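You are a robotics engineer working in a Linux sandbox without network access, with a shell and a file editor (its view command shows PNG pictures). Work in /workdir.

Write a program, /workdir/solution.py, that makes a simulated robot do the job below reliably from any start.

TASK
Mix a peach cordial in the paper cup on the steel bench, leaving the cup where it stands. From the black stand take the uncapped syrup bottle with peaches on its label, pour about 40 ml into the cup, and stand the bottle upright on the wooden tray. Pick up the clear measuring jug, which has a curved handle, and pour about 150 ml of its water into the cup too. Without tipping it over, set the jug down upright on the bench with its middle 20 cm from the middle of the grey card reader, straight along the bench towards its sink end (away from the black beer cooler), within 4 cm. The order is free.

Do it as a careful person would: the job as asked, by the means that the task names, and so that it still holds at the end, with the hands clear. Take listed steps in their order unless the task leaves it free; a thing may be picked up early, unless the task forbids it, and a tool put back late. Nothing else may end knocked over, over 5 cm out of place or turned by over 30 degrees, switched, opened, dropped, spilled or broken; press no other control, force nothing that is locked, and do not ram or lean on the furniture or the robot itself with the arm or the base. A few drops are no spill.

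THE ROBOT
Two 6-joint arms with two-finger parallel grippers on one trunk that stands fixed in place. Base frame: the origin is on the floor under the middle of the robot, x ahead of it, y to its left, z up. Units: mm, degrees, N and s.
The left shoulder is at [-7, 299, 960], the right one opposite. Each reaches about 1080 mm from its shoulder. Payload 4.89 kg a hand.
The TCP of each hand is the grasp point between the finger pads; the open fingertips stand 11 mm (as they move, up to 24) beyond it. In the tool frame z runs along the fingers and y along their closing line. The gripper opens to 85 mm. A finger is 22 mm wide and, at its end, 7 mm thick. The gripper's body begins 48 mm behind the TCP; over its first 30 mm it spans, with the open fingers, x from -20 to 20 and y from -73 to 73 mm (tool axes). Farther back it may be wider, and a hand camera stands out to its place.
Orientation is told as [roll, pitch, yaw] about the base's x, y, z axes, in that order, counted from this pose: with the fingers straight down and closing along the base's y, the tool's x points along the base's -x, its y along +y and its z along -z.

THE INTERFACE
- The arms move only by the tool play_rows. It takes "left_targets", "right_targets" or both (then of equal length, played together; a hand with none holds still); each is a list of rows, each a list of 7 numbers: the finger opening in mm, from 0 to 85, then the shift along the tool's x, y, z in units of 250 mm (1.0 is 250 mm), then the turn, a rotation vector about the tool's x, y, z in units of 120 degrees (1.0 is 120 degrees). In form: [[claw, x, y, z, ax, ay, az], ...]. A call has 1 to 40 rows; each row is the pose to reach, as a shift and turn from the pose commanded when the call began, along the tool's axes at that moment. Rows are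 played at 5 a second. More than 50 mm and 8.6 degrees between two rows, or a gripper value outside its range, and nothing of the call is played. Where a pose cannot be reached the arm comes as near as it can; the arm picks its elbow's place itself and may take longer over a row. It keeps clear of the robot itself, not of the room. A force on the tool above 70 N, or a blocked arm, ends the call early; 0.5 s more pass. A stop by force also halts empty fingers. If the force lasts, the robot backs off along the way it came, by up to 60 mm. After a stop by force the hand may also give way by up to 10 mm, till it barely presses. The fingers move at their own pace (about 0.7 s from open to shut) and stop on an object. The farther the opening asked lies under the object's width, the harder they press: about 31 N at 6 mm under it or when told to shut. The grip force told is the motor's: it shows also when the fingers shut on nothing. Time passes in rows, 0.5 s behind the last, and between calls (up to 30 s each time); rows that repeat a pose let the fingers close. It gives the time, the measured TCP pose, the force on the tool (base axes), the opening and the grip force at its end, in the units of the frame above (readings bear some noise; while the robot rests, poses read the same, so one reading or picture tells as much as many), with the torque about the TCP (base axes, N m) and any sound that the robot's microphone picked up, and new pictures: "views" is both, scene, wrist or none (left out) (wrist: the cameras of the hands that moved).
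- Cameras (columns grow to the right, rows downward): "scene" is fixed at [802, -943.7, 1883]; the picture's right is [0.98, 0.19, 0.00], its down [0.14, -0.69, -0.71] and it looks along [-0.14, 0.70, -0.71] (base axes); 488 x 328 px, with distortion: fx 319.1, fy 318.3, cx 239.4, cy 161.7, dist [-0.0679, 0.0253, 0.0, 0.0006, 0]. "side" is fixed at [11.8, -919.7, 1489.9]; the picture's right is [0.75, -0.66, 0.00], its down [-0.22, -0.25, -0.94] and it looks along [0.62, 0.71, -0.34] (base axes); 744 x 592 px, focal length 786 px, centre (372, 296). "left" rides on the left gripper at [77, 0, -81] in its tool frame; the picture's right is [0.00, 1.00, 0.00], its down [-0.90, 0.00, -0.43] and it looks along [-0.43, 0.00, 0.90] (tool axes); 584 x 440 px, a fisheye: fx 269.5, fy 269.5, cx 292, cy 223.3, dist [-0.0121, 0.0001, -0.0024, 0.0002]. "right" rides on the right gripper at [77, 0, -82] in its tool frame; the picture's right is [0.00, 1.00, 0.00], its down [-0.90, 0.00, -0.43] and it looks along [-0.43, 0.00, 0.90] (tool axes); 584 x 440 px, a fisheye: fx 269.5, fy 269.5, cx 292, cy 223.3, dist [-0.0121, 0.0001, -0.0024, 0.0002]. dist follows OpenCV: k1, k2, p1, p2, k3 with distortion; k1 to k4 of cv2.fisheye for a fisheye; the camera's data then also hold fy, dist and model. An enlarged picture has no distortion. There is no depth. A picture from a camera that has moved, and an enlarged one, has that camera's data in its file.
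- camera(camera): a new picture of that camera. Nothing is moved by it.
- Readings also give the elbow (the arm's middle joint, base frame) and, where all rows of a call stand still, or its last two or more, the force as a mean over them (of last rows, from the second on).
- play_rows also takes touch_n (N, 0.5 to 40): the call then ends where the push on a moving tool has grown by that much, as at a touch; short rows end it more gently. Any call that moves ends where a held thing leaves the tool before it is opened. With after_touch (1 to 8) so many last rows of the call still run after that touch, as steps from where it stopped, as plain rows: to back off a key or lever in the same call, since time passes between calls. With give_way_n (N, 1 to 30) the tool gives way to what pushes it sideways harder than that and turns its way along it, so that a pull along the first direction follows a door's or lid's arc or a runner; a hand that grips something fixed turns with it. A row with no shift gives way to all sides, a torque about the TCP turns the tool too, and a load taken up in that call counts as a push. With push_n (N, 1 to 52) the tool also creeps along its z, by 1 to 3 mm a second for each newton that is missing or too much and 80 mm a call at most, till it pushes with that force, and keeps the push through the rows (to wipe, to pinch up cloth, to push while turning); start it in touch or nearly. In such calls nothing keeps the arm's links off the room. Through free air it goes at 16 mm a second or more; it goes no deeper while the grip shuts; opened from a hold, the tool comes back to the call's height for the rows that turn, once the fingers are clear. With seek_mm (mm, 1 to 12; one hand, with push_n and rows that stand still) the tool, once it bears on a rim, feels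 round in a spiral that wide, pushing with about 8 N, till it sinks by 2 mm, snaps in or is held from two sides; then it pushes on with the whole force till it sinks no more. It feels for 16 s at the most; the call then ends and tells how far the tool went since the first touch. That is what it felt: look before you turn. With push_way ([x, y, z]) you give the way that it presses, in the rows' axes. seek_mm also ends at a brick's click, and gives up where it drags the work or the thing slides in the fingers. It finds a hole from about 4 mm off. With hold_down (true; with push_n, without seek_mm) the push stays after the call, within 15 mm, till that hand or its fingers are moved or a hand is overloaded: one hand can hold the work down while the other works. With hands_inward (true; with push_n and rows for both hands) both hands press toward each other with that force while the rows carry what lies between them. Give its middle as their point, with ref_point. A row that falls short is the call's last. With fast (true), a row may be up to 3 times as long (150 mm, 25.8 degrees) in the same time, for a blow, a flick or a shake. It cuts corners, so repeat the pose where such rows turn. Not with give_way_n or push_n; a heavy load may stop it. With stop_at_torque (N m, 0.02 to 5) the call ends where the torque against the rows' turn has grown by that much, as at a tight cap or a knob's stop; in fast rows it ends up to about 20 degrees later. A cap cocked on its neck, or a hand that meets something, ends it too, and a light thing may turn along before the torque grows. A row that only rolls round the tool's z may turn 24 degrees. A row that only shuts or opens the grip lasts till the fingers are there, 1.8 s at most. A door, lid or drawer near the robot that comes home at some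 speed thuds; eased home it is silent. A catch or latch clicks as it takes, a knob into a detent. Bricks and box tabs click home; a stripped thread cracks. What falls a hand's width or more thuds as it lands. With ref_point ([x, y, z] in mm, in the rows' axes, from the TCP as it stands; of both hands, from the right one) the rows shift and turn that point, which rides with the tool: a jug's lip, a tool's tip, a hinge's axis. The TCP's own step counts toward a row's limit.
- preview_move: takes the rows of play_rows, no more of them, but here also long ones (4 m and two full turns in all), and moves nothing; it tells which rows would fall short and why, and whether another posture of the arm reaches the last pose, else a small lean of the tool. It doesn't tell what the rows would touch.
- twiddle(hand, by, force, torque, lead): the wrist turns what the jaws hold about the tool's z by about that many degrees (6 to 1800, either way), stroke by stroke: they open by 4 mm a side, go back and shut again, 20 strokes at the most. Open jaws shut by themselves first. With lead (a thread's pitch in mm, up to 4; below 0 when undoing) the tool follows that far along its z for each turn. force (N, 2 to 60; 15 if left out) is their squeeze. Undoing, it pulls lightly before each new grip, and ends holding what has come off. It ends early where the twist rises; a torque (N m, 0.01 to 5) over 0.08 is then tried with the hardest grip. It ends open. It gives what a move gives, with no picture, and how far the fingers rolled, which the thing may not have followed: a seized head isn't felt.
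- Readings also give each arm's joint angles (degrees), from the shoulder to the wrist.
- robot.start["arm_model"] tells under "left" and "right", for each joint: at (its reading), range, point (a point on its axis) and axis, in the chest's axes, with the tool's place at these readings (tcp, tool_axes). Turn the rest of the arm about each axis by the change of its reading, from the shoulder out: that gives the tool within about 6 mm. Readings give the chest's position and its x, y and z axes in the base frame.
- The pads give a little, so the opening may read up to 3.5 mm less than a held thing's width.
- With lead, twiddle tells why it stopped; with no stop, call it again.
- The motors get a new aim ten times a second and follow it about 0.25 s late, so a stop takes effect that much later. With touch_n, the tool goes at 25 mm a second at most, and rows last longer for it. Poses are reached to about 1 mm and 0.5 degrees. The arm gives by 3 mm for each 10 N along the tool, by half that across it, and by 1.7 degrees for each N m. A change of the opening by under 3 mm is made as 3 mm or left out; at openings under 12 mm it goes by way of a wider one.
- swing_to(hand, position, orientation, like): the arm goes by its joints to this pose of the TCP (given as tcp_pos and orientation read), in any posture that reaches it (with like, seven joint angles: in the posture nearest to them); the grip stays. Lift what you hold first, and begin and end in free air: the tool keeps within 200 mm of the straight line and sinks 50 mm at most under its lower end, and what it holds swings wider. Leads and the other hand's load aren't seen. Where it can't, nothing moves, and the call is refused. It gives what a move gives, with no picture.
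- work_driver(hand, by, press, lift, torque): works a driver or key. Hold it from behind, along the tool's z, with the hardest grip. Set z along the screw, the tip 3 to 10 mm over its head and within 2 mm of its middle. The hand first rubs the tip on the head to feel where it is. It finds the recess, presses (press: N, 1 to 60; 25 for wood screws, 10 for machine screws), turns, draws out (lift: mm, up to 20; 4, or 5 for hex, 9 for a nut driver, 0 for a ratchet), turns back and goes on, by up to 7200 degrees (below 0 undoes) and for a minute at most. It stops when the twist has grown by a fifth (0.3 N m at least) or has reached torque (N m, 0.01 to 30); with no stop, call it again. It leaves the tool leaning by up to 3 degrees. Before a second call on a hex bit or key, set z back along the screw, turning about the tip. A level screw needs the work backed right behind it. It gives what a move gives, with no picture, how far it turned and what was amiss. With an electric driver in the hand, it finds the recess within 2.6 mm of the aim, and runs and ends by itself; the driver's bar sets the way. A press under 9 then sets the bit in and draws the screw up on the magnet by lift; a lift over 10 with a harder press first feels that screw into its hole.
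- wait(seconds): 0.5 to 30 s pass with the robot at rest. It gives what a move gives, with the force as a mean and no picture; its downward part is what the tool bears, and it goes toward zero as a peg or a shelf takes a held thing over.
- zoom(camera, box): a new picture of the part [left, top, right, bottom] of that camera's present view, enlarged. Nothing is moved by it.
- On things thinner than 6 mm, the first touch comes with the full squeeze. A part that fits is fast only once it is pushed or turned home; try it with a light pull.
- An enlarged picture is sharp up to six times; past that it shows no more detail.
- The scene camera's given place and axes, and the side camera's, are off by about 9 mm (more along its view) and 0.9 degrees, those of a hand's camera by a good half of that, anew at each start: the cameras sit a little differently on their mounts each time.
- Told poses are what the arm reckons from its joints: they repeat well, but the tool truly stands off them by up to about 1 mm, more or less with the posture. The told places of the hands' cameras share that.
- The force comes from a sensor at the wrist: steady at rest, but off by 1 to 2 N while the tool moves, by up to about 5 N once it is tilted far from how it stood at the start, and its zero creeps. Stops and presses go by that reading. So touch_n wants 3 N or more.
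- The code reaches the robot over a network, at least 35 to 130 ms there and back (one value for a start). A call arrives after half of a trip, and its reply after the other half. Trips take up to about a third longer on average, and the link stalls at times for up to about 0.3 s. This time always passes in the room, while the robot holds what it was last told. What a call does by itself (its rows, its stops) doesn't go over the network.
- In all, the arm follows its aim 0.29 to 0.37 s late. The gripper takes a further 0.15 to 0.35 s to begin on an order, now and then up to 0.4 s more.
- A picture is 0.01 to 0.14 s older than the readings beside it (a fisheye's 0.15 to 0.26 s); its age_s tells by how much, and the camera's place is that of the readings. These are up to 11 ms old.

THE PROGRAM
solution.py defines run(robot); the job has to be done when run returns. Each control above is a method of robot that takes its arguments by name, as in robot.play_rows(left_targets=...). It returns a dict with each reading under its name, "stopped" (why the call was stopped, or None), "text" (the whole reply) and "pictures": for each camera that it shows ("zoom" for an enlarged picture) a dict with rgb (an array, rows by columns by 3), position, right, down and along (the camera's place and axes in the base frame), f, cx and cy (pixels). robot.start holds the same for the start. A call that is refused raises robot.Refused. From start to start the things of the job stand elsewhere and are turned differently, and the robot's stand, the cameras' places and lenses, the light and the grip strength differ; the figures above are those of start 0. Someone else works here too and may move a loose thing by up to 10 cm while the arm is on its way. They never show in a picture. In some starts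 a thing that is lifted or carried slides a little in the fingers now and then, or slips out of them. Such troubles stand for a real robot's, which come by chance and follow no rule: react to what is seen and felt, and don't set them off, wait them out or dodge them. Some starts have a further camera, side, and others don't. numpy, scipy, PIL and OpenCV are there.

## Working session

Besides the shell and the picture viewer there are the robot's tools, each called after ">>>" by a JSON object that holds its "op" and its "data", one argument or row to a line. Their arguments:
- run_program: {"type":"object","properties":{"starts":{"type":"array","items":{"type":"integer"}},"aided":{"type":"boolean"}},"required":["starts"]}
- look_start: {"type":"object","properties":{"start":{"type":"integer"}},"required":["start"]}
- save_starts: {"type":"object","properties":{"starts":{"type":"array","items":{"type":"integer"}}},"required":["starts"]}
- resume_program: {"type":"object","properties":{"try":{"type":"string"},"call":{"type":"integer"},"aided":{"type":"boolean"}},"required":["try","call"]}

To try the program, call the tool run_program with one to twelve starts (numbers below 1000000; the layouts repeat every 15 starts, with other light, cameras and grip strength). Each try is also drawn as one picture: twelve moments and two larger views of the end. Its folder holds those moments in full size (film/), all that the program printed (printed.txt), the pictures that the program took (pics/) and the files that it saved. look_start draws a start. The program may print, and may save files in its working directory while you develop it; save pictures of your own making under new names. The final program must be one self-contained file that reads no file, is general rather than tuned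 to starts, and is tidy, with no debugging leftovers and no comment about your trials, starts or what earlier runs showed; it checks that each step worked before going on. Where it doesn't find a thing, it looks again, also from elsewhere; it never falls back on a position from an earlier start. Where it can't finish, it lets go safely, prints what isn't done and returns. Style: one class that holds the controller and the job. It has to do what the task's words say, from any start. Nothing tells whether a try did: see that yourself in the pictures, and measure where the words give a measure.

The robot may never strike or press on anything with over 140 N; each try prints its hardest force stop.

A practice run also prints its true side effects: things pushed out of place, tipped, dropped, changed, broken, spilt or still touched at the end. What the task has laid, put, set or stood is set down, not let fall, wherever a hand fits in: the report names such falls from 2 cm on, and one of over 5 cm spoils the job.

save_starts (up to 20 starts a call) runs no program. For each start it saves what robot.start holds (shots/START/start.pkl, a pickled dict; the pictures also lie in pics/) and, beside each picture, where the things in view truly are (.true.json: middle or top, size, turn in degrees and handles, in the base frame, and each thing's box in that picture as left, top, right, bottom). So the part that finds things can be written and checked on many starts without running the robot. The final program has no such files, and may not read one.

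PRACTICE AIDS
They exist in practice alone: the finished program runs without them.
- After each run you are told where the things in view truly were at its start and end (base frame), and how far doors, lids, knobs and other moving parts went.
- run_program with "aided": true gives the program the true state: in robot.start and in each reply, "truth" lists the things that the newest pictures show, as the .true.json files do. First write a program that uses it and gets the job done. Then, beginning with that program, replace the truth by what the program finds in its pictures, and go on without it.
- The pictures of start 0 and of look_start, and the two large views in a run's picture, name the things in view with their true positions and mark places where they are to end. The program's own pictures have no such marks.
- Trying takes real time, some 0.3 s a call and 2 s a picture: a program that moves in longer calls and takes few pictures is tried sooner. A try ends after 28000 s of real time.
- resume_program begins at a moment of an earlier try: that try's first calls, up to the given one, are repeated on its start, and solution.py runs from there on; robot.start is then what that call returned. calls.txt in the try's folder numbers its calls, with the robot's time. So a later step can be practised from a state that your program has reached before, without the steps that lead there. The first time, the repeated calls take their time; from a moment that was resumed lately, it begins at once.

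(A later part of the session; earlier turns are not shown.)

View /workdir/runs/021_start16/film.png

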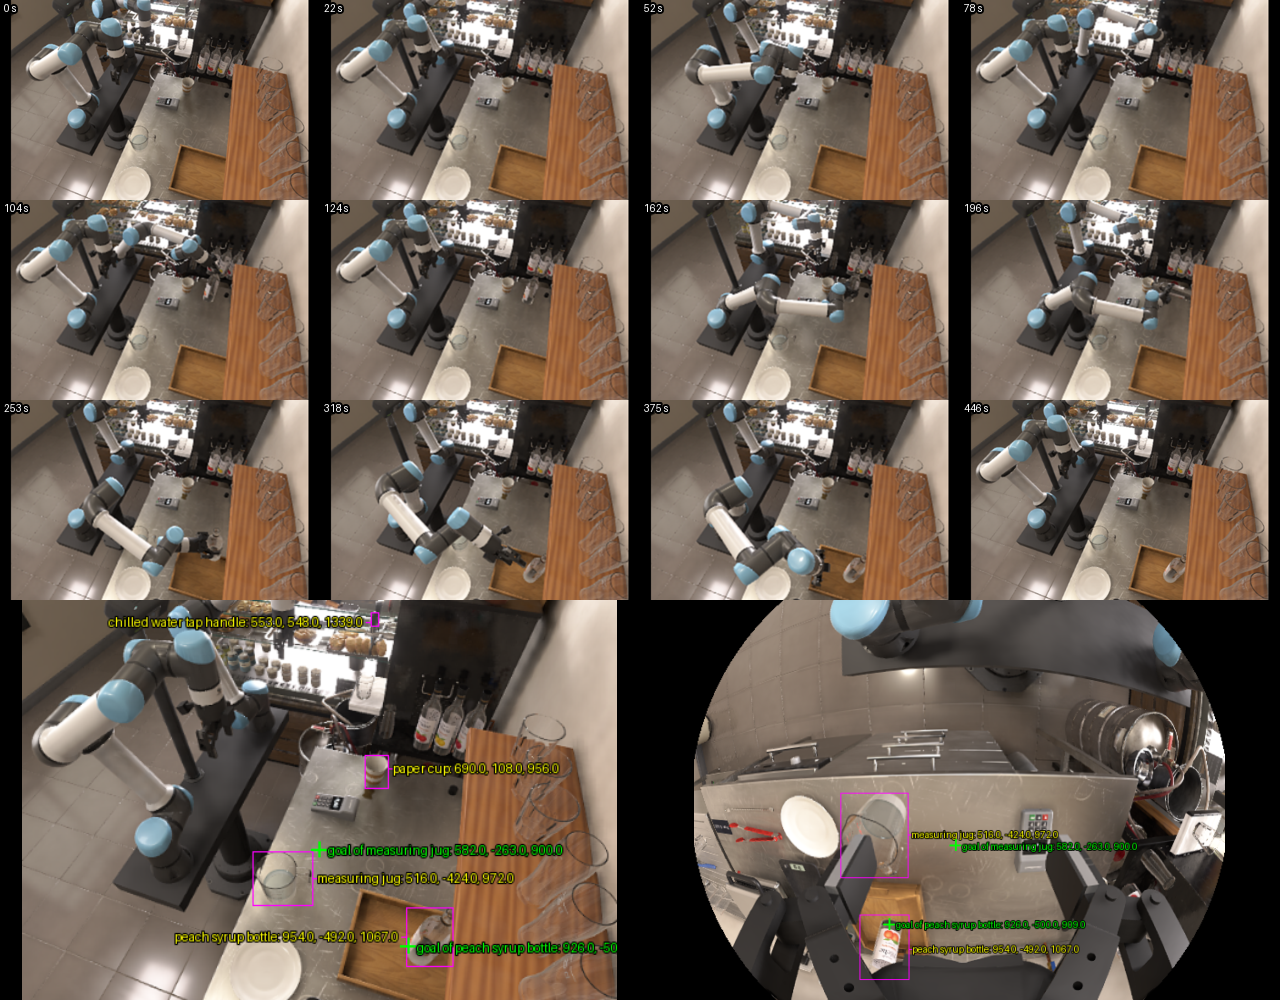

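```bash
cd /workdir && wc -l src/* && cat src/a_geom.py src/b_view.py
```

```text
   452 src/a_geom.py
   309 src/b_find.py
   165 src/b_view.py
   247 src/c_motion.py
   138 src/d_look.py
    76 src/d_plan.py
   427 src/e_job.py
    35 src/x_dump.py
    50 src/x_exp.py
    79 src/x_exp2.py
    29 src/x_prev.py
    20 src/x_survey.py
    66 src/z_debug.py
  2093 total
"""Mixes a peach cordial: syrup from the bottle and water from the jug go into the paper cup.

The right hand pours while the left hand's camera reads the level in the cup. Every move is
checked beforehand against a model of the room and of the things found on the bench.
Units are mm, ml, degrees and N; a pose is (position, axes) in the base frame.
"""
import functools
import itertools
import math
import warnings
from types import SimpleNamespace

import cv2
import numpy as np
from scipy import ndimage
from scipy.optimize import least_squares, minimize
from scipy.sparse.csgraph import dijkstra
from scipy.spatial.distance import cdist
from scipy.spatial.transform import Rotation

UP = np.array([0.0, 0.0, 1.0])
FINGERS_DOWN = np.diag([-1.0, 1.0, -1.0])
OTHER = {"left": "right", "right": "left"}

# The arms: link lengths, joint ranges and the hand camera's mount.
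SHOULDER = np.array([60.0, -420.0, 960.0])
UPPER_ARM, FOREARM, WRIST_SIDE, WRIST_STEP, TOOL_LENGTH = 425.0, 392.0, 134.0, 100.0, 242.0
JOINT_RANGE = np.array([[-167, 167], [-92, 109], [12, 160], [-62, 269], [-167, 167], [-171, 171.0]])
MIRROR = {"left": np.array([1.0, -1.0, 1.0]), "right": np.ones(3)}
CAMERA_PLACE = np.array([77.0, 0.0, -81.5])
CAMERA_AXES = np.array([[0.0, -0.9025, -0.4308], [1.0, 0.0, 0.0], [0.0, -0.4308, 0.9025]])

# The furniture as boxes (x0, x1, y0, y1, z0, z1), from the bench's front corner at the cooler end.
BENCH_TOP = 900.0
FURNITURE = {
    "bench": (0, 720, -1500, 0, 0, 900),
    "stand": (235, 760, 95, 580, 0, 900),
    "wall": (710, 920, -1520, 880, 0, 2500),
    "stop cock": (660, 740, -175, -105, 900, 1090),
    "shelf": (482, 740, -1520, -337, 1392, 1425),
    "glasses": (530, 740, -1520, -350, 1425, 1620),
    "bracket": (520, 740, -475, -440, 1335, 1400),
    "bracket foot": (600, 740, -475, -440, 1225, 1400),
    "cooler": (248, 740, 208, 580, 900, 1850),
    "cooler handle": (380, 505, 180, 210, 1130, 1220),
    "bottles": (318, 680, 102, 185, 900, 1230),
    "beer glass": (248, 308, 131, 191, 900, 1060),
    "taps": (105, 250, 260, 500, 1150, 1490),
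    "drip tray": (80, 250, 220, 500, 900, 1075),
    "keg": (-180, 235, -5, 580, 0, 900),
    "counter": (-880, 740, 580, 1180, 0, 1500),
    "plate": (35, 245, -1015, -805, 900, 925),
    "sponge": (350, 740, -1520, -920, 900, 955),
    "spray": (595, 740, -1040, -915, 900, 1180),
    "grill": (400, 740, -1520, -1140, 900, 1120),
    "bottle cap": (560, 615, -115, -62, 900, 930),
}
NEAREST_ROOM = (np.array([250.0, 140.0, 0.0]), np.eye(3))
TRUNK = [(-130, 180, -510, 510, 0, 805), (-135, -50, -45, 65, 0, 1900)]

# The things, each in its own frame: z up from its foot, the jug's x towards its handle.
CUP_HEIGHT, CUP_RADIUS, CUP_ROLL = 112.0, 44.7, 1.6
CUP_FLOOR, CUP_FLOOR_BORE, CUP_TOP_BORE = 2.5, 29.1, 42.0
WALL_HEIGHTS = np.arange(-6, 102, 0.25)
JUG_HEIGHT, JUG_RADIUS, JUG_RIM, JUG_SPOUT, JUG_HANDLE, JUG_MIDDLE = 145.0, 59.5, 58.5, 71.0, 94.5, 7.0
BOTTLE_HEIGHT, BOTTLE_RADIUS, NECK_RADIUS, STRIPE_HEIGHT = 316.0, 38.0, 14.5, 288.0
READER_HALF, TRAY_HALF, TRAY_FLOOR = (88.0, 41.0), (174.0, 129.0), 9.0

SYRUP_ML, WATER_ML, JUG_FROM_READER = 40.0, 150.0, 200.0
LIFT, CARRY_MARGINS = 30.0, (26, 16, 9)
SLIDES = np.arange(0.0, 45.0)


def unit(v):
    v = np.asarray(v, float)
    return v / np.linalg.norm(v, axis=-1, keepdims=True)


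def turn(axis, degrees):
    return Rotation.from_rotvec(unit(axis) * math.radians(degrees)).as_matrix()


def heading(degrees):
    return np.array([math.cos(math.radians(degrees)), math.sin(math.radians(degrees)), 0.0])


def bearing(v):
    return math.degrees(math.atan2(v[1], v[0]))


def wrap(degrees):
    return (degrees + 180.0) % 360.0 - 180.0


def axes_along(z, x):
    """Axes with the given z and an x as near as can be to the given one."""
    z = unit(z)
    x = unit(x - z * np.dot(x, z))
    return np.column_stack([x, np.cross(z, x), z])


def angle_between(a, b):
    return math.degrees(Rotation.from_matrix(a.T @ b).magnitude())


def compose(a, b):
    return a[0] + a[1] @ b[0], a[1] @ b[1]


def invert(a):
    return -a[1].T @ a[0], a[1].T


def shifted(pose, by):
    return pose[0] + by, pose[1]


def line(a, b, mm=20.0, degrees=6.0):
    """Evenly spaced poses after a, up to and including b."""
    spin = Rotation.from_matrix(a[1].T @ b[1]).as_rotvec()
    n = math.ceil(max(1, np.linalg.norm(b[0] - a[0]) / mm, math.degrees(np.linalg.norm(spin)) / degrees))
    parts = np.arange(1, n + 1) / n
    turns = Rotation.from_rotvec(np.outer(parts, spin)).as_matrix()
    return [(a[0] + (b[0] - a[0]) * s, a[1] @ r) for s, r in zip(parts, turns)]


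def lines(poses, mm=20.0):
    """Evenly spaced poses from each of the poses to the next."""
    return [pose for a, b in zip(poses, poses[1:]) for pose in line(a, b, mm)]


def camera_pose(eye, target, roll):
    """The tool pose that has its camera at eye, and the target in view well clear of the fingers."""
    along = unit(target - eye)
    down = turn(along, roll) @ axes_along(along, UP + [0.01, 0, 0])[:, 0]
    axes = np.column_stack([np.cross(down, along), down, along]) @ turn([-1, 0, 0], 6) @ CAMERA_AXES.T
    return eye - axes @ CAMERA_PLACE, axes


def rowdot(a, b):
    return np.sum(a * b, axis=-1)


def forward(hand, joints):
    """TCP positions, tool axes and the arm's corner points for an array of joint angles."""
    q = np.radians(np.atleast_2d(joints))[:, :, None]
    zero = np.zeros_like(q[:, 0])
    ahead = np.hstack([np.cos(q[:, 0]), np.sin(q[:, 0]), zero])
    side = np.cross(UP, ahead)
    pitch = q[:, 1] + q[:, 2] - q[:, 3]
    step = ahead * np.cos(pitch) - UP * np.sin(pitch)
    z = side * np.cos(q[:, 4]) - np.cross(step, side) * np.sin(q[:, 4])
    x = -step * np.cos(q[:, 5]) - np.cross(z, step) * np.sin(q[:, 5])
    elbow = SHOULDER + UPPER_ARM * (ahead * np.sin(q[:, 1]) + UP * np.cos(q[:, 1]))
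    wrist = elbow + FOREARM * (ahead * np.sin(q[:, 1] + q[:, 2]) + UP * np.cos(q[:, 1] + q[:, 2]))
    beside = WRIST_SIDE * side
    centre = wrist + beside + WRIST_STEP * step
    m = MIRROR[hand]
    corners = np.stack([SHOULDER + beside, elbow + beside, elbow, wrist, wrist + beside, centre], 1) * m
    x, z = x * m, z * m
    return corners[:, -1] + TOOL_LENGTH * z, np.stack([x, np.cross(z, x), z], 2), corners


def inverse(hand, poses, wrist):
    """Joint angles for each pose, NaN where it is out of reach; wrist is the fifth joint's sign."""
    m = MIRROR[hand]
    axes = np.array([pose[1] for pose in poses])
    x, z = axes[:, :, 0] * m, axes[:, :, 2] * m
    centre = np.array([pose[0] for pose in poses]) * m - TOOL_LENGTH * z - SHOULDER
    out = np.hypot(centre[:, 0], centre[:, 1])
    q1 = np.arctan2(centre[:, 1], centre[:, 0]) - np.arcsin(WRIST_SIDE / np.maximum(out, 200))
    ahead = np.column_stack([np.cos(q1), np.sin(q1), 0 * q1])
    side = np.cross(UP, ahead)
    q5 = wrist * np.arccos(np.clip(rowdot(z, side), -1, 1))
    pitch = np.arctan2(-wrist * rowdot(z, ahead), -wrist * z[:, 2])
    step = ahead * np.cos(pitch)[:, None] - np.outer(np.sin(pitch), UP)
    q6 = np.arctan2(-rowdot(x, np.cross(z, step)), -rowdot(x, step))
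    far = rowdot(centre - WRIST_STEP * step, ahead)
    high = centre[:, 2] - WRIST_STEP * step[:, 2]
    bend = np.clip((far ** 2 + high ** 2 - UPPER_ARM ** 2 - FOREARM ** 2) / (2 * UPPER_ARM * FOREARM), -1, 1)
    q3 = np.arccos(bend)
    q2 = np.arctan2(far, high) - np.arctan2(FOREARM * np.sin(q3), UPPER_ARM + FOREARM * bend)
    q = np.degrees(np.column_stack([q1, q2, q3, q2 + q3 - pitch, q5, q6]))
    q[:, 3] = (q[:, 3] + 76) % 360 - 76
    within = ((q >= JOINT_RANGE[:, 0]) & (q <= JOINT_RANGE[:, 1])).all(axis=1)
    q[~within | (out < 200)] = np.nan
    return q


def inverse_path(hand, poses, wrist):
    """Like inverse, but also NaN where a joint would have to jump between two poses."""
    q = inverse(hand, poses, wrist)
    q[1:][np.abs(np.diff(q, axis=0)).max(axis=1) > 25] = np.nan
    return q


def joint_line(hand, a, b):
    """Joint angles after a, up to and including b, close enough together to be rows."""
    tcp, axes, _ = forward(hand, np.linspace(a, b, 13))
    spins = Rotation.from_matrix(axes[:-1].transpose(0, 2, 1) @ axes[1:]).magnitude()
    pace = max(np.linalg.norm(np.diff(tcp, axis=0), axis=1).max() / 40, math.degrees(spins.max()) / 7.5)
    return np.linspace(a, b, math.ceil(max(12 * pace, np.abs(b - a).max() / 9, 1)) + 1)[1:]


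def cheapest_chain(costs, strides, leg):
    """The joined legs of a cheap way from node 0 to node 1, or None; leg(a, b) is None where it is barred.

    Steps within the nodes' strides are tried first, as they are seldom barred; then corners are cut.
    """
    leg = functools.cache(leg)
    weights = costs * (1 + (costs / (strides[:, None] + strides)) ** 2)
    for _ in range(120):
        spent, before = dijkstra(weights, indices=0, return_predecessors=True)
        if spent[1] == math.inf:
            return None
        chain = [1]
        while chain[0]:
            chain.insert(0, before[chain[0]])
        barred = [(a, b) for a, b in zip(chain, chain[1:]) if leg(a, b) is None]
        if not barred:
            break
        for a, b in barred:
            weights[a, b] = weights[b, a] = math.inf
    else:
        return None
    path = []
    while len(chain) > 1:
        spent = np.cumsum([0, *costs[chain[:-1], chain[1:]]])
        skip = next(i for i in range(len(chain) - 1, 0, -1)
                    if costs[chain[0], chain[i]] <= spent[i] and leg(chain[0], chain[i]))
        path, chain = path + leg(chain[0], chain[skip]), chain[skip:]
    return path


def finger_spheres(opening):
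    half = opening / 2
    finger = [(half + 3, 12, 12), (half + 9, -8, 14), (half + 19, -28, 16), (half * 0.6 + 38, -48, 16),
              (half * 0.25 + 50, -70, 17)]
    return np.array([(0, side * y, z, r) for side in (-1, 1) for y, z, r in finger], float)


HAND_SPHERES = np.array([(0, 0, -72, 27), (0, 0, -110, 42), (0, 0, -150, 42), (0, 0, -195, 45), (0, 0, -242, 52),
                         (0, 0, -265, 45), (-43, 0, -105, 23), (82, 0, -97, 22), (55, 0, -110, 14)], float)
# Spheres along the links: first corner, second corner, part of the way, radius.
LINK_SPHERES = np.array([(0, 1, s, 60) for s in np.linspace(0.18, 1.05, 7)] + [(1, 2, s, 64) for s in (0.5, 1.05)]
                        + [(2, 3, s, 47) for s in np.linspace(0.15, 1, 8)]
                        + [(3, 4, s, 48) for s in (-0.12, 0.35, 0.7, 1.0)]
                        + [(4, 5, s, 48) for s in (-0.2, 0.5)])


def arm_spheres(hand, joints, in_tool):
    """Centres (poses by spheres by 3) and radii of spheres that cover the arm and those in its tool."""
    tcp, axes, corners = forward(hand, joints)
    a, b = corners[:, LINK_SPHERES[:, 0].astype(int)], corners[:, LINK_SPHERES[:, 1].astype(int)]
    in_tool = np.vstack([HAND_SPHERES, in_tool])
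    held = tcp[:, None] + in_tool[:, :3] @ axes.transpose(0, 2, 1)
    return np.hstack([a + (b - a) * LINK_SPHERES[:, 2:3], held]), np.r_[LINK_SPHERES[:, 3], in_tool[:, 3]]


def gaps_between(a, a_radii, b, b_radii):
    """For each pose, the least gap between two sets of spheres."""
    squares = rowdot(a, a)[:, :, None] + rowdot(b, b)[:, None] - 2 * a @ b.transpose(0, 2, 1)
    return (np.sqrt(np.maximum(squares, 0)) - a_radii[:, None] - b_radii).min(axis=(1, 2))


def own_gaps(centres, radii):
    """For each pose of an arm's spheres, the leeway of its hand, camera and fingers from its own links."""
    hand, fingers = len(LINK_SPHERES), len(LINK_SPHERES) + len(HAND_SPHERES)

    def gaps(part, links):
        return gaps_between(centres[:, part], radii[part], centres[:, :links], radii[:links])

    return np.min([gaps(slice(hand, fingers), 13) + 15, 2 * gaps(slice(fingers - 3, fingers), hand - 3) + 25,
                   2 * gaps(slice(fingers, None), hand - 3) - 45], axis=0)


def box_distance(points, boxes):
    """How far each point is from the nearest box (x0, x1, y0, y1, z0, z1); below 0 inside one."""
    boxes = np.asarray(boxes, float)
    gap = np.maximum(boxes[:, ::2] - points[..., None, :], points[..., None, :] - boxes[:, 1::2])
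    outside = np.sqrt(np.sum(np.maximum(gap, 0) ** 2, axis=-1))
    return (outside + np.minimum(gap.max(axis=-1), 0)).min(axis=-1)


def post_distance(points, place, radius, top):
    """How far each point is from an upright cylinder."""
    aside = np.hypot(points[..., 0] - place[0], points[..., 1] - place[1]) - radius
    above = points[..., 2] - top
    return np.hypot(np.maximum(aside, 0), np.maximum(above, 0)) + np.minimum(np.maximum(aside, above), 0)


def ring(count, radius, z, size):
    return [(*(radius * heading(360 * i / count))[:2], z, size) for i in range(count)]


LOAD_SPHERES = {
    "bottle": np.array(ring(6, 26, 13, 14) + [(0, 0, z, 40) for z in range(45, 200, 30)]
                       + [(0, 0, 228, 27), (0, 0, 260, 16), (0, 0, 285, 15), (0, 0, 305, 14)], float),
    "jug": np.array(ring(8, 38, 14, 15) + ring(10, 52, 137, 9) + [(0, 0, 54, 54), (0, 0, 92, 56), (-67, 0, 140, 6)]
                    + [(94, 0, z, 13) for z in (45, 70, 95, 125)], float),
}


def load_spheres(grip):
    """Spheres in the tool's frame that cover the thing in a grip, if there is one."""
    if grip is None:
        return np.zeros((0, 4))
    (place, axes), spheres = grip.in_tool, LOAD_SPHERES[grip.thing]
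    return np.column_stack([place + spheres[:, :3] @ axes.T, spheres[:, 3]])


def thing_distance(name, pose, points):
    """How far each point is from a thing that stands at pose."""
    p = (points - pose[0]) @ pose[1]
    if name == "cup":
        return post_distance(p, (0, 0), CUP_RADIUS + 1, CUP_HEIGHT)
    if name == "bottle":
        return np.minimum(post_distance(p, (0, 0), BOTTLE_RADIUS + 1, 225), post_distance(p, (0, 0), 18, BOTTLE_HEIGHT))
    if name == "jug":
        parts = [((0, 0), JUG_RADIUS + 1), ((-60, 0), 14), ((70, 0), 14), ((90, 0), 14)]
        return np.min([post_distance(p, at, radius, JUG_HEIGHT) for at, radius in parts], axis=0)
    if name == "reader":
        x, y = READER_HALF
        return box_distance(p, [(-x, x, -y, y, -50, 54)])
    x, y = TRAY_HALF
    return box_distance(p, [(-x, x, -y, 12 - y, -50, 52), (-x, x, y - 12, y, -50, 52),
                            (-x, 12 - x, -y, y, -50, 80), (x - 12, x, -y, y, -50, 80)])


def other_bottles(place):
    """Boxes for the bottles in the row on the stand, but for one that stands at the place in the room."""
    first, last, front, back, foot, top = FURNITURE["bottles"]
    parts = {"nearer": (first, place[0] - 47), "farther": (place[0] + 47, last)}
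    boxes = {}
    for side, (x0, x1) in parts.items():
        if x1 - x0 > BOTTLE_RADIUS:
            boxes[side + " bottles"] = (x0, x1, front, back, foot, top - 85)
            boxes[side + " necks"] = (x0 + 19, x1 - 19, front + 19, back - 19, foot, top)
    return boxes


def standing(place, yaw=0.0, lift=0.0):
    """The pose of a thing that stands on the bench, or that much above it."""
    return np.array([place[0], place[1], BENCH_TOP + lift]), turn(UP, yaw)


# ---- Grips and poses

def looking_down(x, y, z, yaw=0, lean=0):
    return np.array([x, y, z], float), turn(UP, yaw) @ turn([0, -1, 0], lean) @ FINGERS_DOWN


def make_grip(thing, hand, wrist, opening, widths, place, axes, stations):
    """A way to hold a thing: the tool at place and axes in the thing's frame.

    The fingers come in at the opening, by way of the stations (back, up), and shut to within the widths.
    """
    return SimpleNamespace(thing=thing, hand=hand, wrist=wrist, opening=opening, widths=widths, stations=stations,
                           in_tool=invert((np.array(place, float), axes)), kind=(thing, wrist, *axes[:, 2]), aims=None)


def aimed(grip, poses):
    """The grip, with the joint angles at which it would have its thing at each of the poses as its aims."""
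    return SimpleNamespace(**{**vars(grip), "aims": joints_for(grip, poses)})


def joint_way(joints, aims):
    """The distance to the nearest of the aims that takes neither a folded wrist nor a joint's long way round."""
    q = np.radians(np.vstack([joints, aims]))
    from_fold = np.arctan2(np.sin(q[:, 3] - q[:, 1] - q[:, 2]) * np.sin(q[:, 4]), -np.cos(q[:, 4])) % math.tau
    changes = np.abs(np.degrees(np.column_stack([q[1:] - q[0], from_fold[1:] - from_fold[0]])))
    return np.where(changes.max(axis=1) < 170, np.linalg.norm(changes[:, :6], axis=1), math.inf).min()


def joints_for(grip, poses):
    return inverse(grip.hand, [tool_for(grip, pose) for pose in poses], grip.wrist)


def neck_grip(lean):
    """From above at a slant, with the camera underneath."""
    axes = axes_along(turn([0, 1, 0], lean) @ heading(0), -UP)
    return make_grip("bottle", "left", 1, 65, (24, 38), (0, 0, 285), axes, [(130, 110), (65, 30)])


def body_grip():
    axes = axes_along(turn([0, 1, 0], 8) @ heading(0), UP)
    return make_grip("bottle", "right", -1, 85, (66, 80), (-3, 0, 140), axes, [(135, 110), (66, 55)])


def handle_grip(side, wrist):
    """From the side, with one finger between the handle's bar and the jug."""
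    axes = axes_along(turn(UP, 90 * side) @ turn([0, 1, 0], 30) @ heading(0), UP)
    place = [JUG_HANDLE + 1.5, 0, 80] - 7 * axes[:, 2]
    return make_grip("jug", "right", wrist, 24, (5, 17), place, axes, [(85, 90), (60, 0)])


def tool_for(grip, pose):
    """The tool's pose when the thing in its grip is at pose."""
    return compose(pose, invert(grip.in_tool))


def way_in(grip, tool):
    """The tool's poses at the grip's stations and, last, at the thing."""
    ahead = unit(tool[1][:, 2] * [1, 1, 0])
    return [shifted(tool, up * UP - back * ahead) for back, up in grip.stations] + [tool]


@functools.cache
def parked_body(hand):
    centres, radii = arm_spheres(hand, inverse(hand, [PARKING[hand]], 1), finger_spheres(85))
    return centres[0], radii


def pour_pose(name, cup, way, spin, tilt):
    """The pose of a vessel that is tilted towards the heading way, with its lip over the cup."""
    axes = turn(heading(way + 90), tilt) @ turn(UP, way + spin)
    if name == "jug":
        lip, foot, short, gap = np.array([-JUG_SPOUT, 0, JUG_HEIGHT]), 52.0, 6.0, 30.0
    else:
        lip, foot, short, gap = turn(UP, -spin) @ [NECK_RADIUS - 2, 0, BOTTLE_HEIGHT], BOTTLE_RADIUS, 12.0, 24.0
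    a = math.radians(tilt)
    under = lip[2] * math.cos(a) + (foot - math.hypot(*lip[:2])) * math.sin(a)
    height = max(CUP_HEIGHT + gap, under + LIFT + min(tilt, 15))
    back = short + (2.2 * max(0.0, 40 - tilt) if name == "bottle" else 0.75 * max(0.0, 55 - tilt))
    return cup[0] + height * UP - back * heading(way) - axes @ lip, axes


PARKING = {"left": looking_down(300, 250, 1330), "right": looking_down(300, -250, 1330)}
SURVEY = {"left": [(380, 200, 1330, 0, 0), (440, 90, 1300, 60, 0), (450, 120, 1330, -55, 0), (470, 20, 1340, 5, 25)],
          "right": [(380, -300, 1330, 0, 0), (450, -200, 1300, 55, 0), (450, -420, 1300, -50, 0),
                    (470, -330, 1340, -5, 25)]}
NECK_GRIPS = [neck_grip(30), neck_grip(42), neck_grip(20)]
BODY_GRIP = body_grip()
HANDLE_GRIPS = [handle_grip(side, wrist) for wrist in (1, -1) for side in (1, -1)]

# How to look at a thing: the height of its mark, the mm to show around that, the slants to look from,
# and the least scores that count as a sighting from afar and from near by.
SIGHTS = {
    "cup": SimpleNamespace(height=65, size=85, slants=(30, 48), far=0.35, near=0.35),
    "jug": SimpleNamespace(height=140, size=100, slants=(12, 40), far=0.04, near=0.45),
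    "bottle": SimpleNamespace(height=STRIPE_HEIGHT, size=35, slants=(48, 65), far=0.25, near=0.55),
    "reader": SimpleNamespace(height=30, size=115, slants=(8, 40), far=0.5, near=0.55),
    "tray": SimpleNamespace(height=30, size=330, slants=(10, 55), far=0.5, near=0.4),
}

# How to pour: the tilt that is still dry (for no weight, and less per N), the greatest tilt, the greatest step,
# the ml still to come for each degree of a step, the least flow in ml a second, the ml that may be missing
# in the end, and the contrast of the drink's edge.
POURING = {
    "bottle": SimpleNamespace(dry=(100.0, 1.6), most=112.0, step=0.7, ml_per_degree=55.0, trickle=2.0, slack=3.5, edge=0.5),
    "jug": SimpleNamespace(dry=(77.0, 4.7), most=85.0, step=1.0, ml_per_degree=60.0, trickle=7.0, slack=8.0, edge=0.15),
}


# ---- Pictures

def make_lens(picture):
    axes = np.column_stack([picture["right"], picture["down"], picture["along"]]).astype(float)
    return SimpleNamespace(pose=(np.array(picture["position"], float), axes),
                           focal=np.array([picture["f"], picture.get("fy", picture["f"])], float),
                           centre=np.array([picture["cx"], picture["cy"]], float) - 0.5,
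                           size=np.array(picture["rgb"].shape[1::-1]),
                           fisheye=picture["dist"] if picture.get("model") == "fisheye" else None)


def make_view(hand, picture, centres, radii):
    """A picture of a hand's camera with its geometry, and a mask of where the given spheres leave it clear."""
    view = make_lens(picture)
    view.hand, view.rgb = hand, np.ascontiguousarray(picture["rgb"])
    columns, rows = view.size.tolist()
    rays = own_rays(view, np.stack(np.meshgrid(np.arange(0, columns, 4), np.arange(0, rows, 4)), -1) + 1.5)
    centres = (centres - view.pose[0]) @ view.pose[1]
    hidden = (rays @ centres.T > np.sqrt(np.maximum(rowdot(centres, centres) - radii ** 2, 0))).any(axis=-1)
    hidden |= rays[..., 2] < math.cos(math.radians(60))
    view.clear = cv2.resize(np.uint8(~hidden), (columns, rows), interpolation=cv2.INTER_NEAREST)
    view.clear[[0, 1, -2, -1]] = view.clear[:, [0, 1, -2, -1]] = 0
    logs = np.log(np.float32(view.rgb) + 12)
    view.light = logs.mean(axis=2)
    view.tint = cv2.GaussianBlur(logs[..., :2] - logs[..., 1:], (0, 0), 0.7)
    return view


def nudged(pose, change):
    """The pose after a shift and a turn (a rotation vector) in its own axes."""
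    return compose(pose, (change[:3], Rotation.from_rotvec(change[3:], degrees=True).as_matrix()))


def correct_view(view, error, cast):
    """Takes the error of the camera's mount and its colour cast out of a view."""
    view.pose = compose(nudged(view.mount, error), compose(invert(view.mount), view.pose))
    view.tint = view.tint - np.float32(cast)


def lens_bend(view, angle):
    return 1 + sum(k * angle ** (2 * i + 2) for i, k in enumerate(view.fisheye))


def own_rays(view, at):
    flat = (at - view.centre) / view.focal
    if view.fisheye is None:
        return unit(np.concatenate([flat, np.ones_like(flat[..., :1])], -1))
    seen = angle = np.linalg.norm(flat, axis=-1, keepdims=True) + 1e-9
    for _ in range(5):
        angle = seen / lens_bend(view, angle)
    return np.concatenate([flat / seen * np.sin(angle), np.cos(angle)], -1)


def pixels(view, points):
    own = (points - view.pose[0]) @ view.pose[1]
    if view.fisheye is None:
        return own[..., :2] / np.maximum(own[..., 2:], 1e-3) * view.focal + view.centre
    aside = np.linalg.norm(own[..., :2], axis=-1, keepdims=True) + 1e-9
    angle = np.minimum(np.arctan2(aside, own[..., 2:]), 1.5)
    return own[..., :2] / aside * angle * lens_bend(view, angle) * view.focal + view.centre


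def zoom_box(lens, target, size):
    """The part of a fisheye's picture that shows size mm around the target, if enlarging it shows more."""
    half = max(lens.focal[0] * size / np.linalg.norm(target - lens.pose[0]) + 5, 37)
    if half > 150:
        return None
    middle = np.clip(pixels(lens, target), half, lens.size - half)
    rays = own_rays(lens, middle + half * np.array([(0, 0), (-1, -1), (-1, 1), (1, -1), (1, 1)]))
    spread = np.ptp(rays[:, :2] / np.maximum(rays[:, 2:], 0.01), axis=0).max()
    return [int(edge) for edge in (*(middle - half), *(middle + half))] if spread * rays[0, 2] < 1.7 else None


def sample(view, image, points):
    """The image's values at a two-dimensional array of points; NaN where these are out of sight."""
    at = np.clip(pixels(view, points), -1e4, 1e4).astype(np.float32)
    values = cv2.remap(np.float32(image), at, None, cv2.INTER_LINEAR)
    values[cv2.remap(view.clear, at, None, cv2.INTER_NEAREST) == 0] = np.nan
    return values


def in_parts(rate, places, size=10000):
    """The rating of each of very many places."""
    return np.concatenate([rate(part) for part in np.array_split(places, 1 + len(places) // size)])


def level_grid(box, z, step):
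    """Points on the level z within the box (x0, x1, y0, y1)."""
    x, y = np.meshgrid(np.arange(box[0], box[1], step), np.arange(box[2], box[3], step), indexing="ij")
    return np.stack([x, y, np.full(x.shape, z)], -1).astype(float)


def box_around(place, reach):
    return place[0] - reach, place[0] + reach, place[1] - reach, place[1] + reach


def mean_of_seen(values, axis=0, least=0.0):
    """The mean without the NaNs, pulled towards zero where fewer than least values are there."""
    seen = np.isfinite(values).sum(axis=axis)
    return np.nansum(values, axis=axis) / np.maximum(seen, max(least, 1e-9))


def mosaic(views, images, grid):
    """What the views agree on at the points of the grid."""
    with warnings.catch_warnings():
        warnings.simplefilter("ignore")
        return np.nanmedian([sample(view, image, grid) for view, image in zip(views, images)], axis=0)


def moved(image, by):
    """The image as read that many cells further on."""
    matrix = np.float32([[1, 0, by[1]], [0, 1, by[0]]])
    return cv2.warpAffine(image, matrix, image.shape[1::-1], flags=cv2.INTER_LINEAR | cv2.WARP_INVERSE_MAP,
                          borderValue=math.nan)


def peak(scores):
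    return np.unravel_index(np.argmax(np.nan_to_num(scores, nan=-1e9)), scores.shape)


def mount_errors(views):
    """How each hand's camera sits off its told pose, from marks that several views share."""
    sift = cv2.SIFT_create(1500, contrastThreshold=0.015)
    marks = []
    for view in views:
        points, looks = sift.detectAndCompute(cv2.cvtColor(view.rgb, cv2.COLOR_RGB2GRAY),
                                              cv2.erode(view.clear, np.ones((9, 9), np.uint8)))
        marks.append((own_rays(view, np.array([point.pt for point in points]) - 0.25), looks))
    pairs = []
    for a, b in itertools.combinations(range(len(views)), 2):
        matches = cv2.BFMatcher().knnMatch(marks[a][1], marks[b][1], k=2)
        good = np.array([(m.queryIdx, m.trainIdx) for m, second in matches if m.distance < 0.75 * second.distance])
        if len(good) and np.linalg.norm(views[a].pose[0] - views[b].pose[0]) > 40:
            pairs.append((a, b, marks[a][0][good[:, 0]], marks[b][0][good[:, 1]]))

    def misses(errors):
        """For each pair of rays, the angles by which they miss each other and the bench top."""
        poses = [nudged(view.pose, errors[:6] if view.hand == "left" else errors[6:]) for view in views]
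        angles, heights = [], []
        for a, b, from_a, from_b in pairs:
            p, q, between = from_a @ poses[a][1].T, from_b @ poses[b][1].T, poses[b][0] - poses[a][0]
            across = np.cross(p, q)
            angles.append(across @ between / np.sqrt(np.sum(np.cross(between, p) ** 2 + np.cross(between, q) ** 2, 1)))
            far = rowdot(np.cross(between, q), across) / rowdot(across, across)
            heights.append((poses[a][0][2] + far * p[:, 2] - BENCH_TOP) / np.abs(far) * np.linalg.norm(across, axis=1))
        return np.degrees(np.concatenate(angles)), np.degrees(np.concatenate(heights))

    def residuals(errors):
        angles, heights = misses(errors)
        return np.r_[softened(np.r_[angles[near], heights[on_bench] / 1.5] / scale), errors / spread]

    errors, spread = np.zeros(12), np.tile([3.5, 3.5, 3.5, 0.4, 0.4, 0.4], 2)
    for scale in (0.8, 0.3, 0.15, 0.1):
        angles, heights = misses(errors)
        near = np.abs(angles) < 4 * scale
        on_bench = near & (np.abs(heights) < 2 * scale) & (scale < 0.2)
        errors = least_squares(residuals, errors, x_scale=spread, max_nfev=25).x
    return {"left": errors[:6], "right": errors[6:]}


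def softened(residuals):
    """Residuals that give wild ones little say in a least squares fit."""
    return np.sign(residuals) * np.sqrt(np.log1p(residuals ** 2))
```

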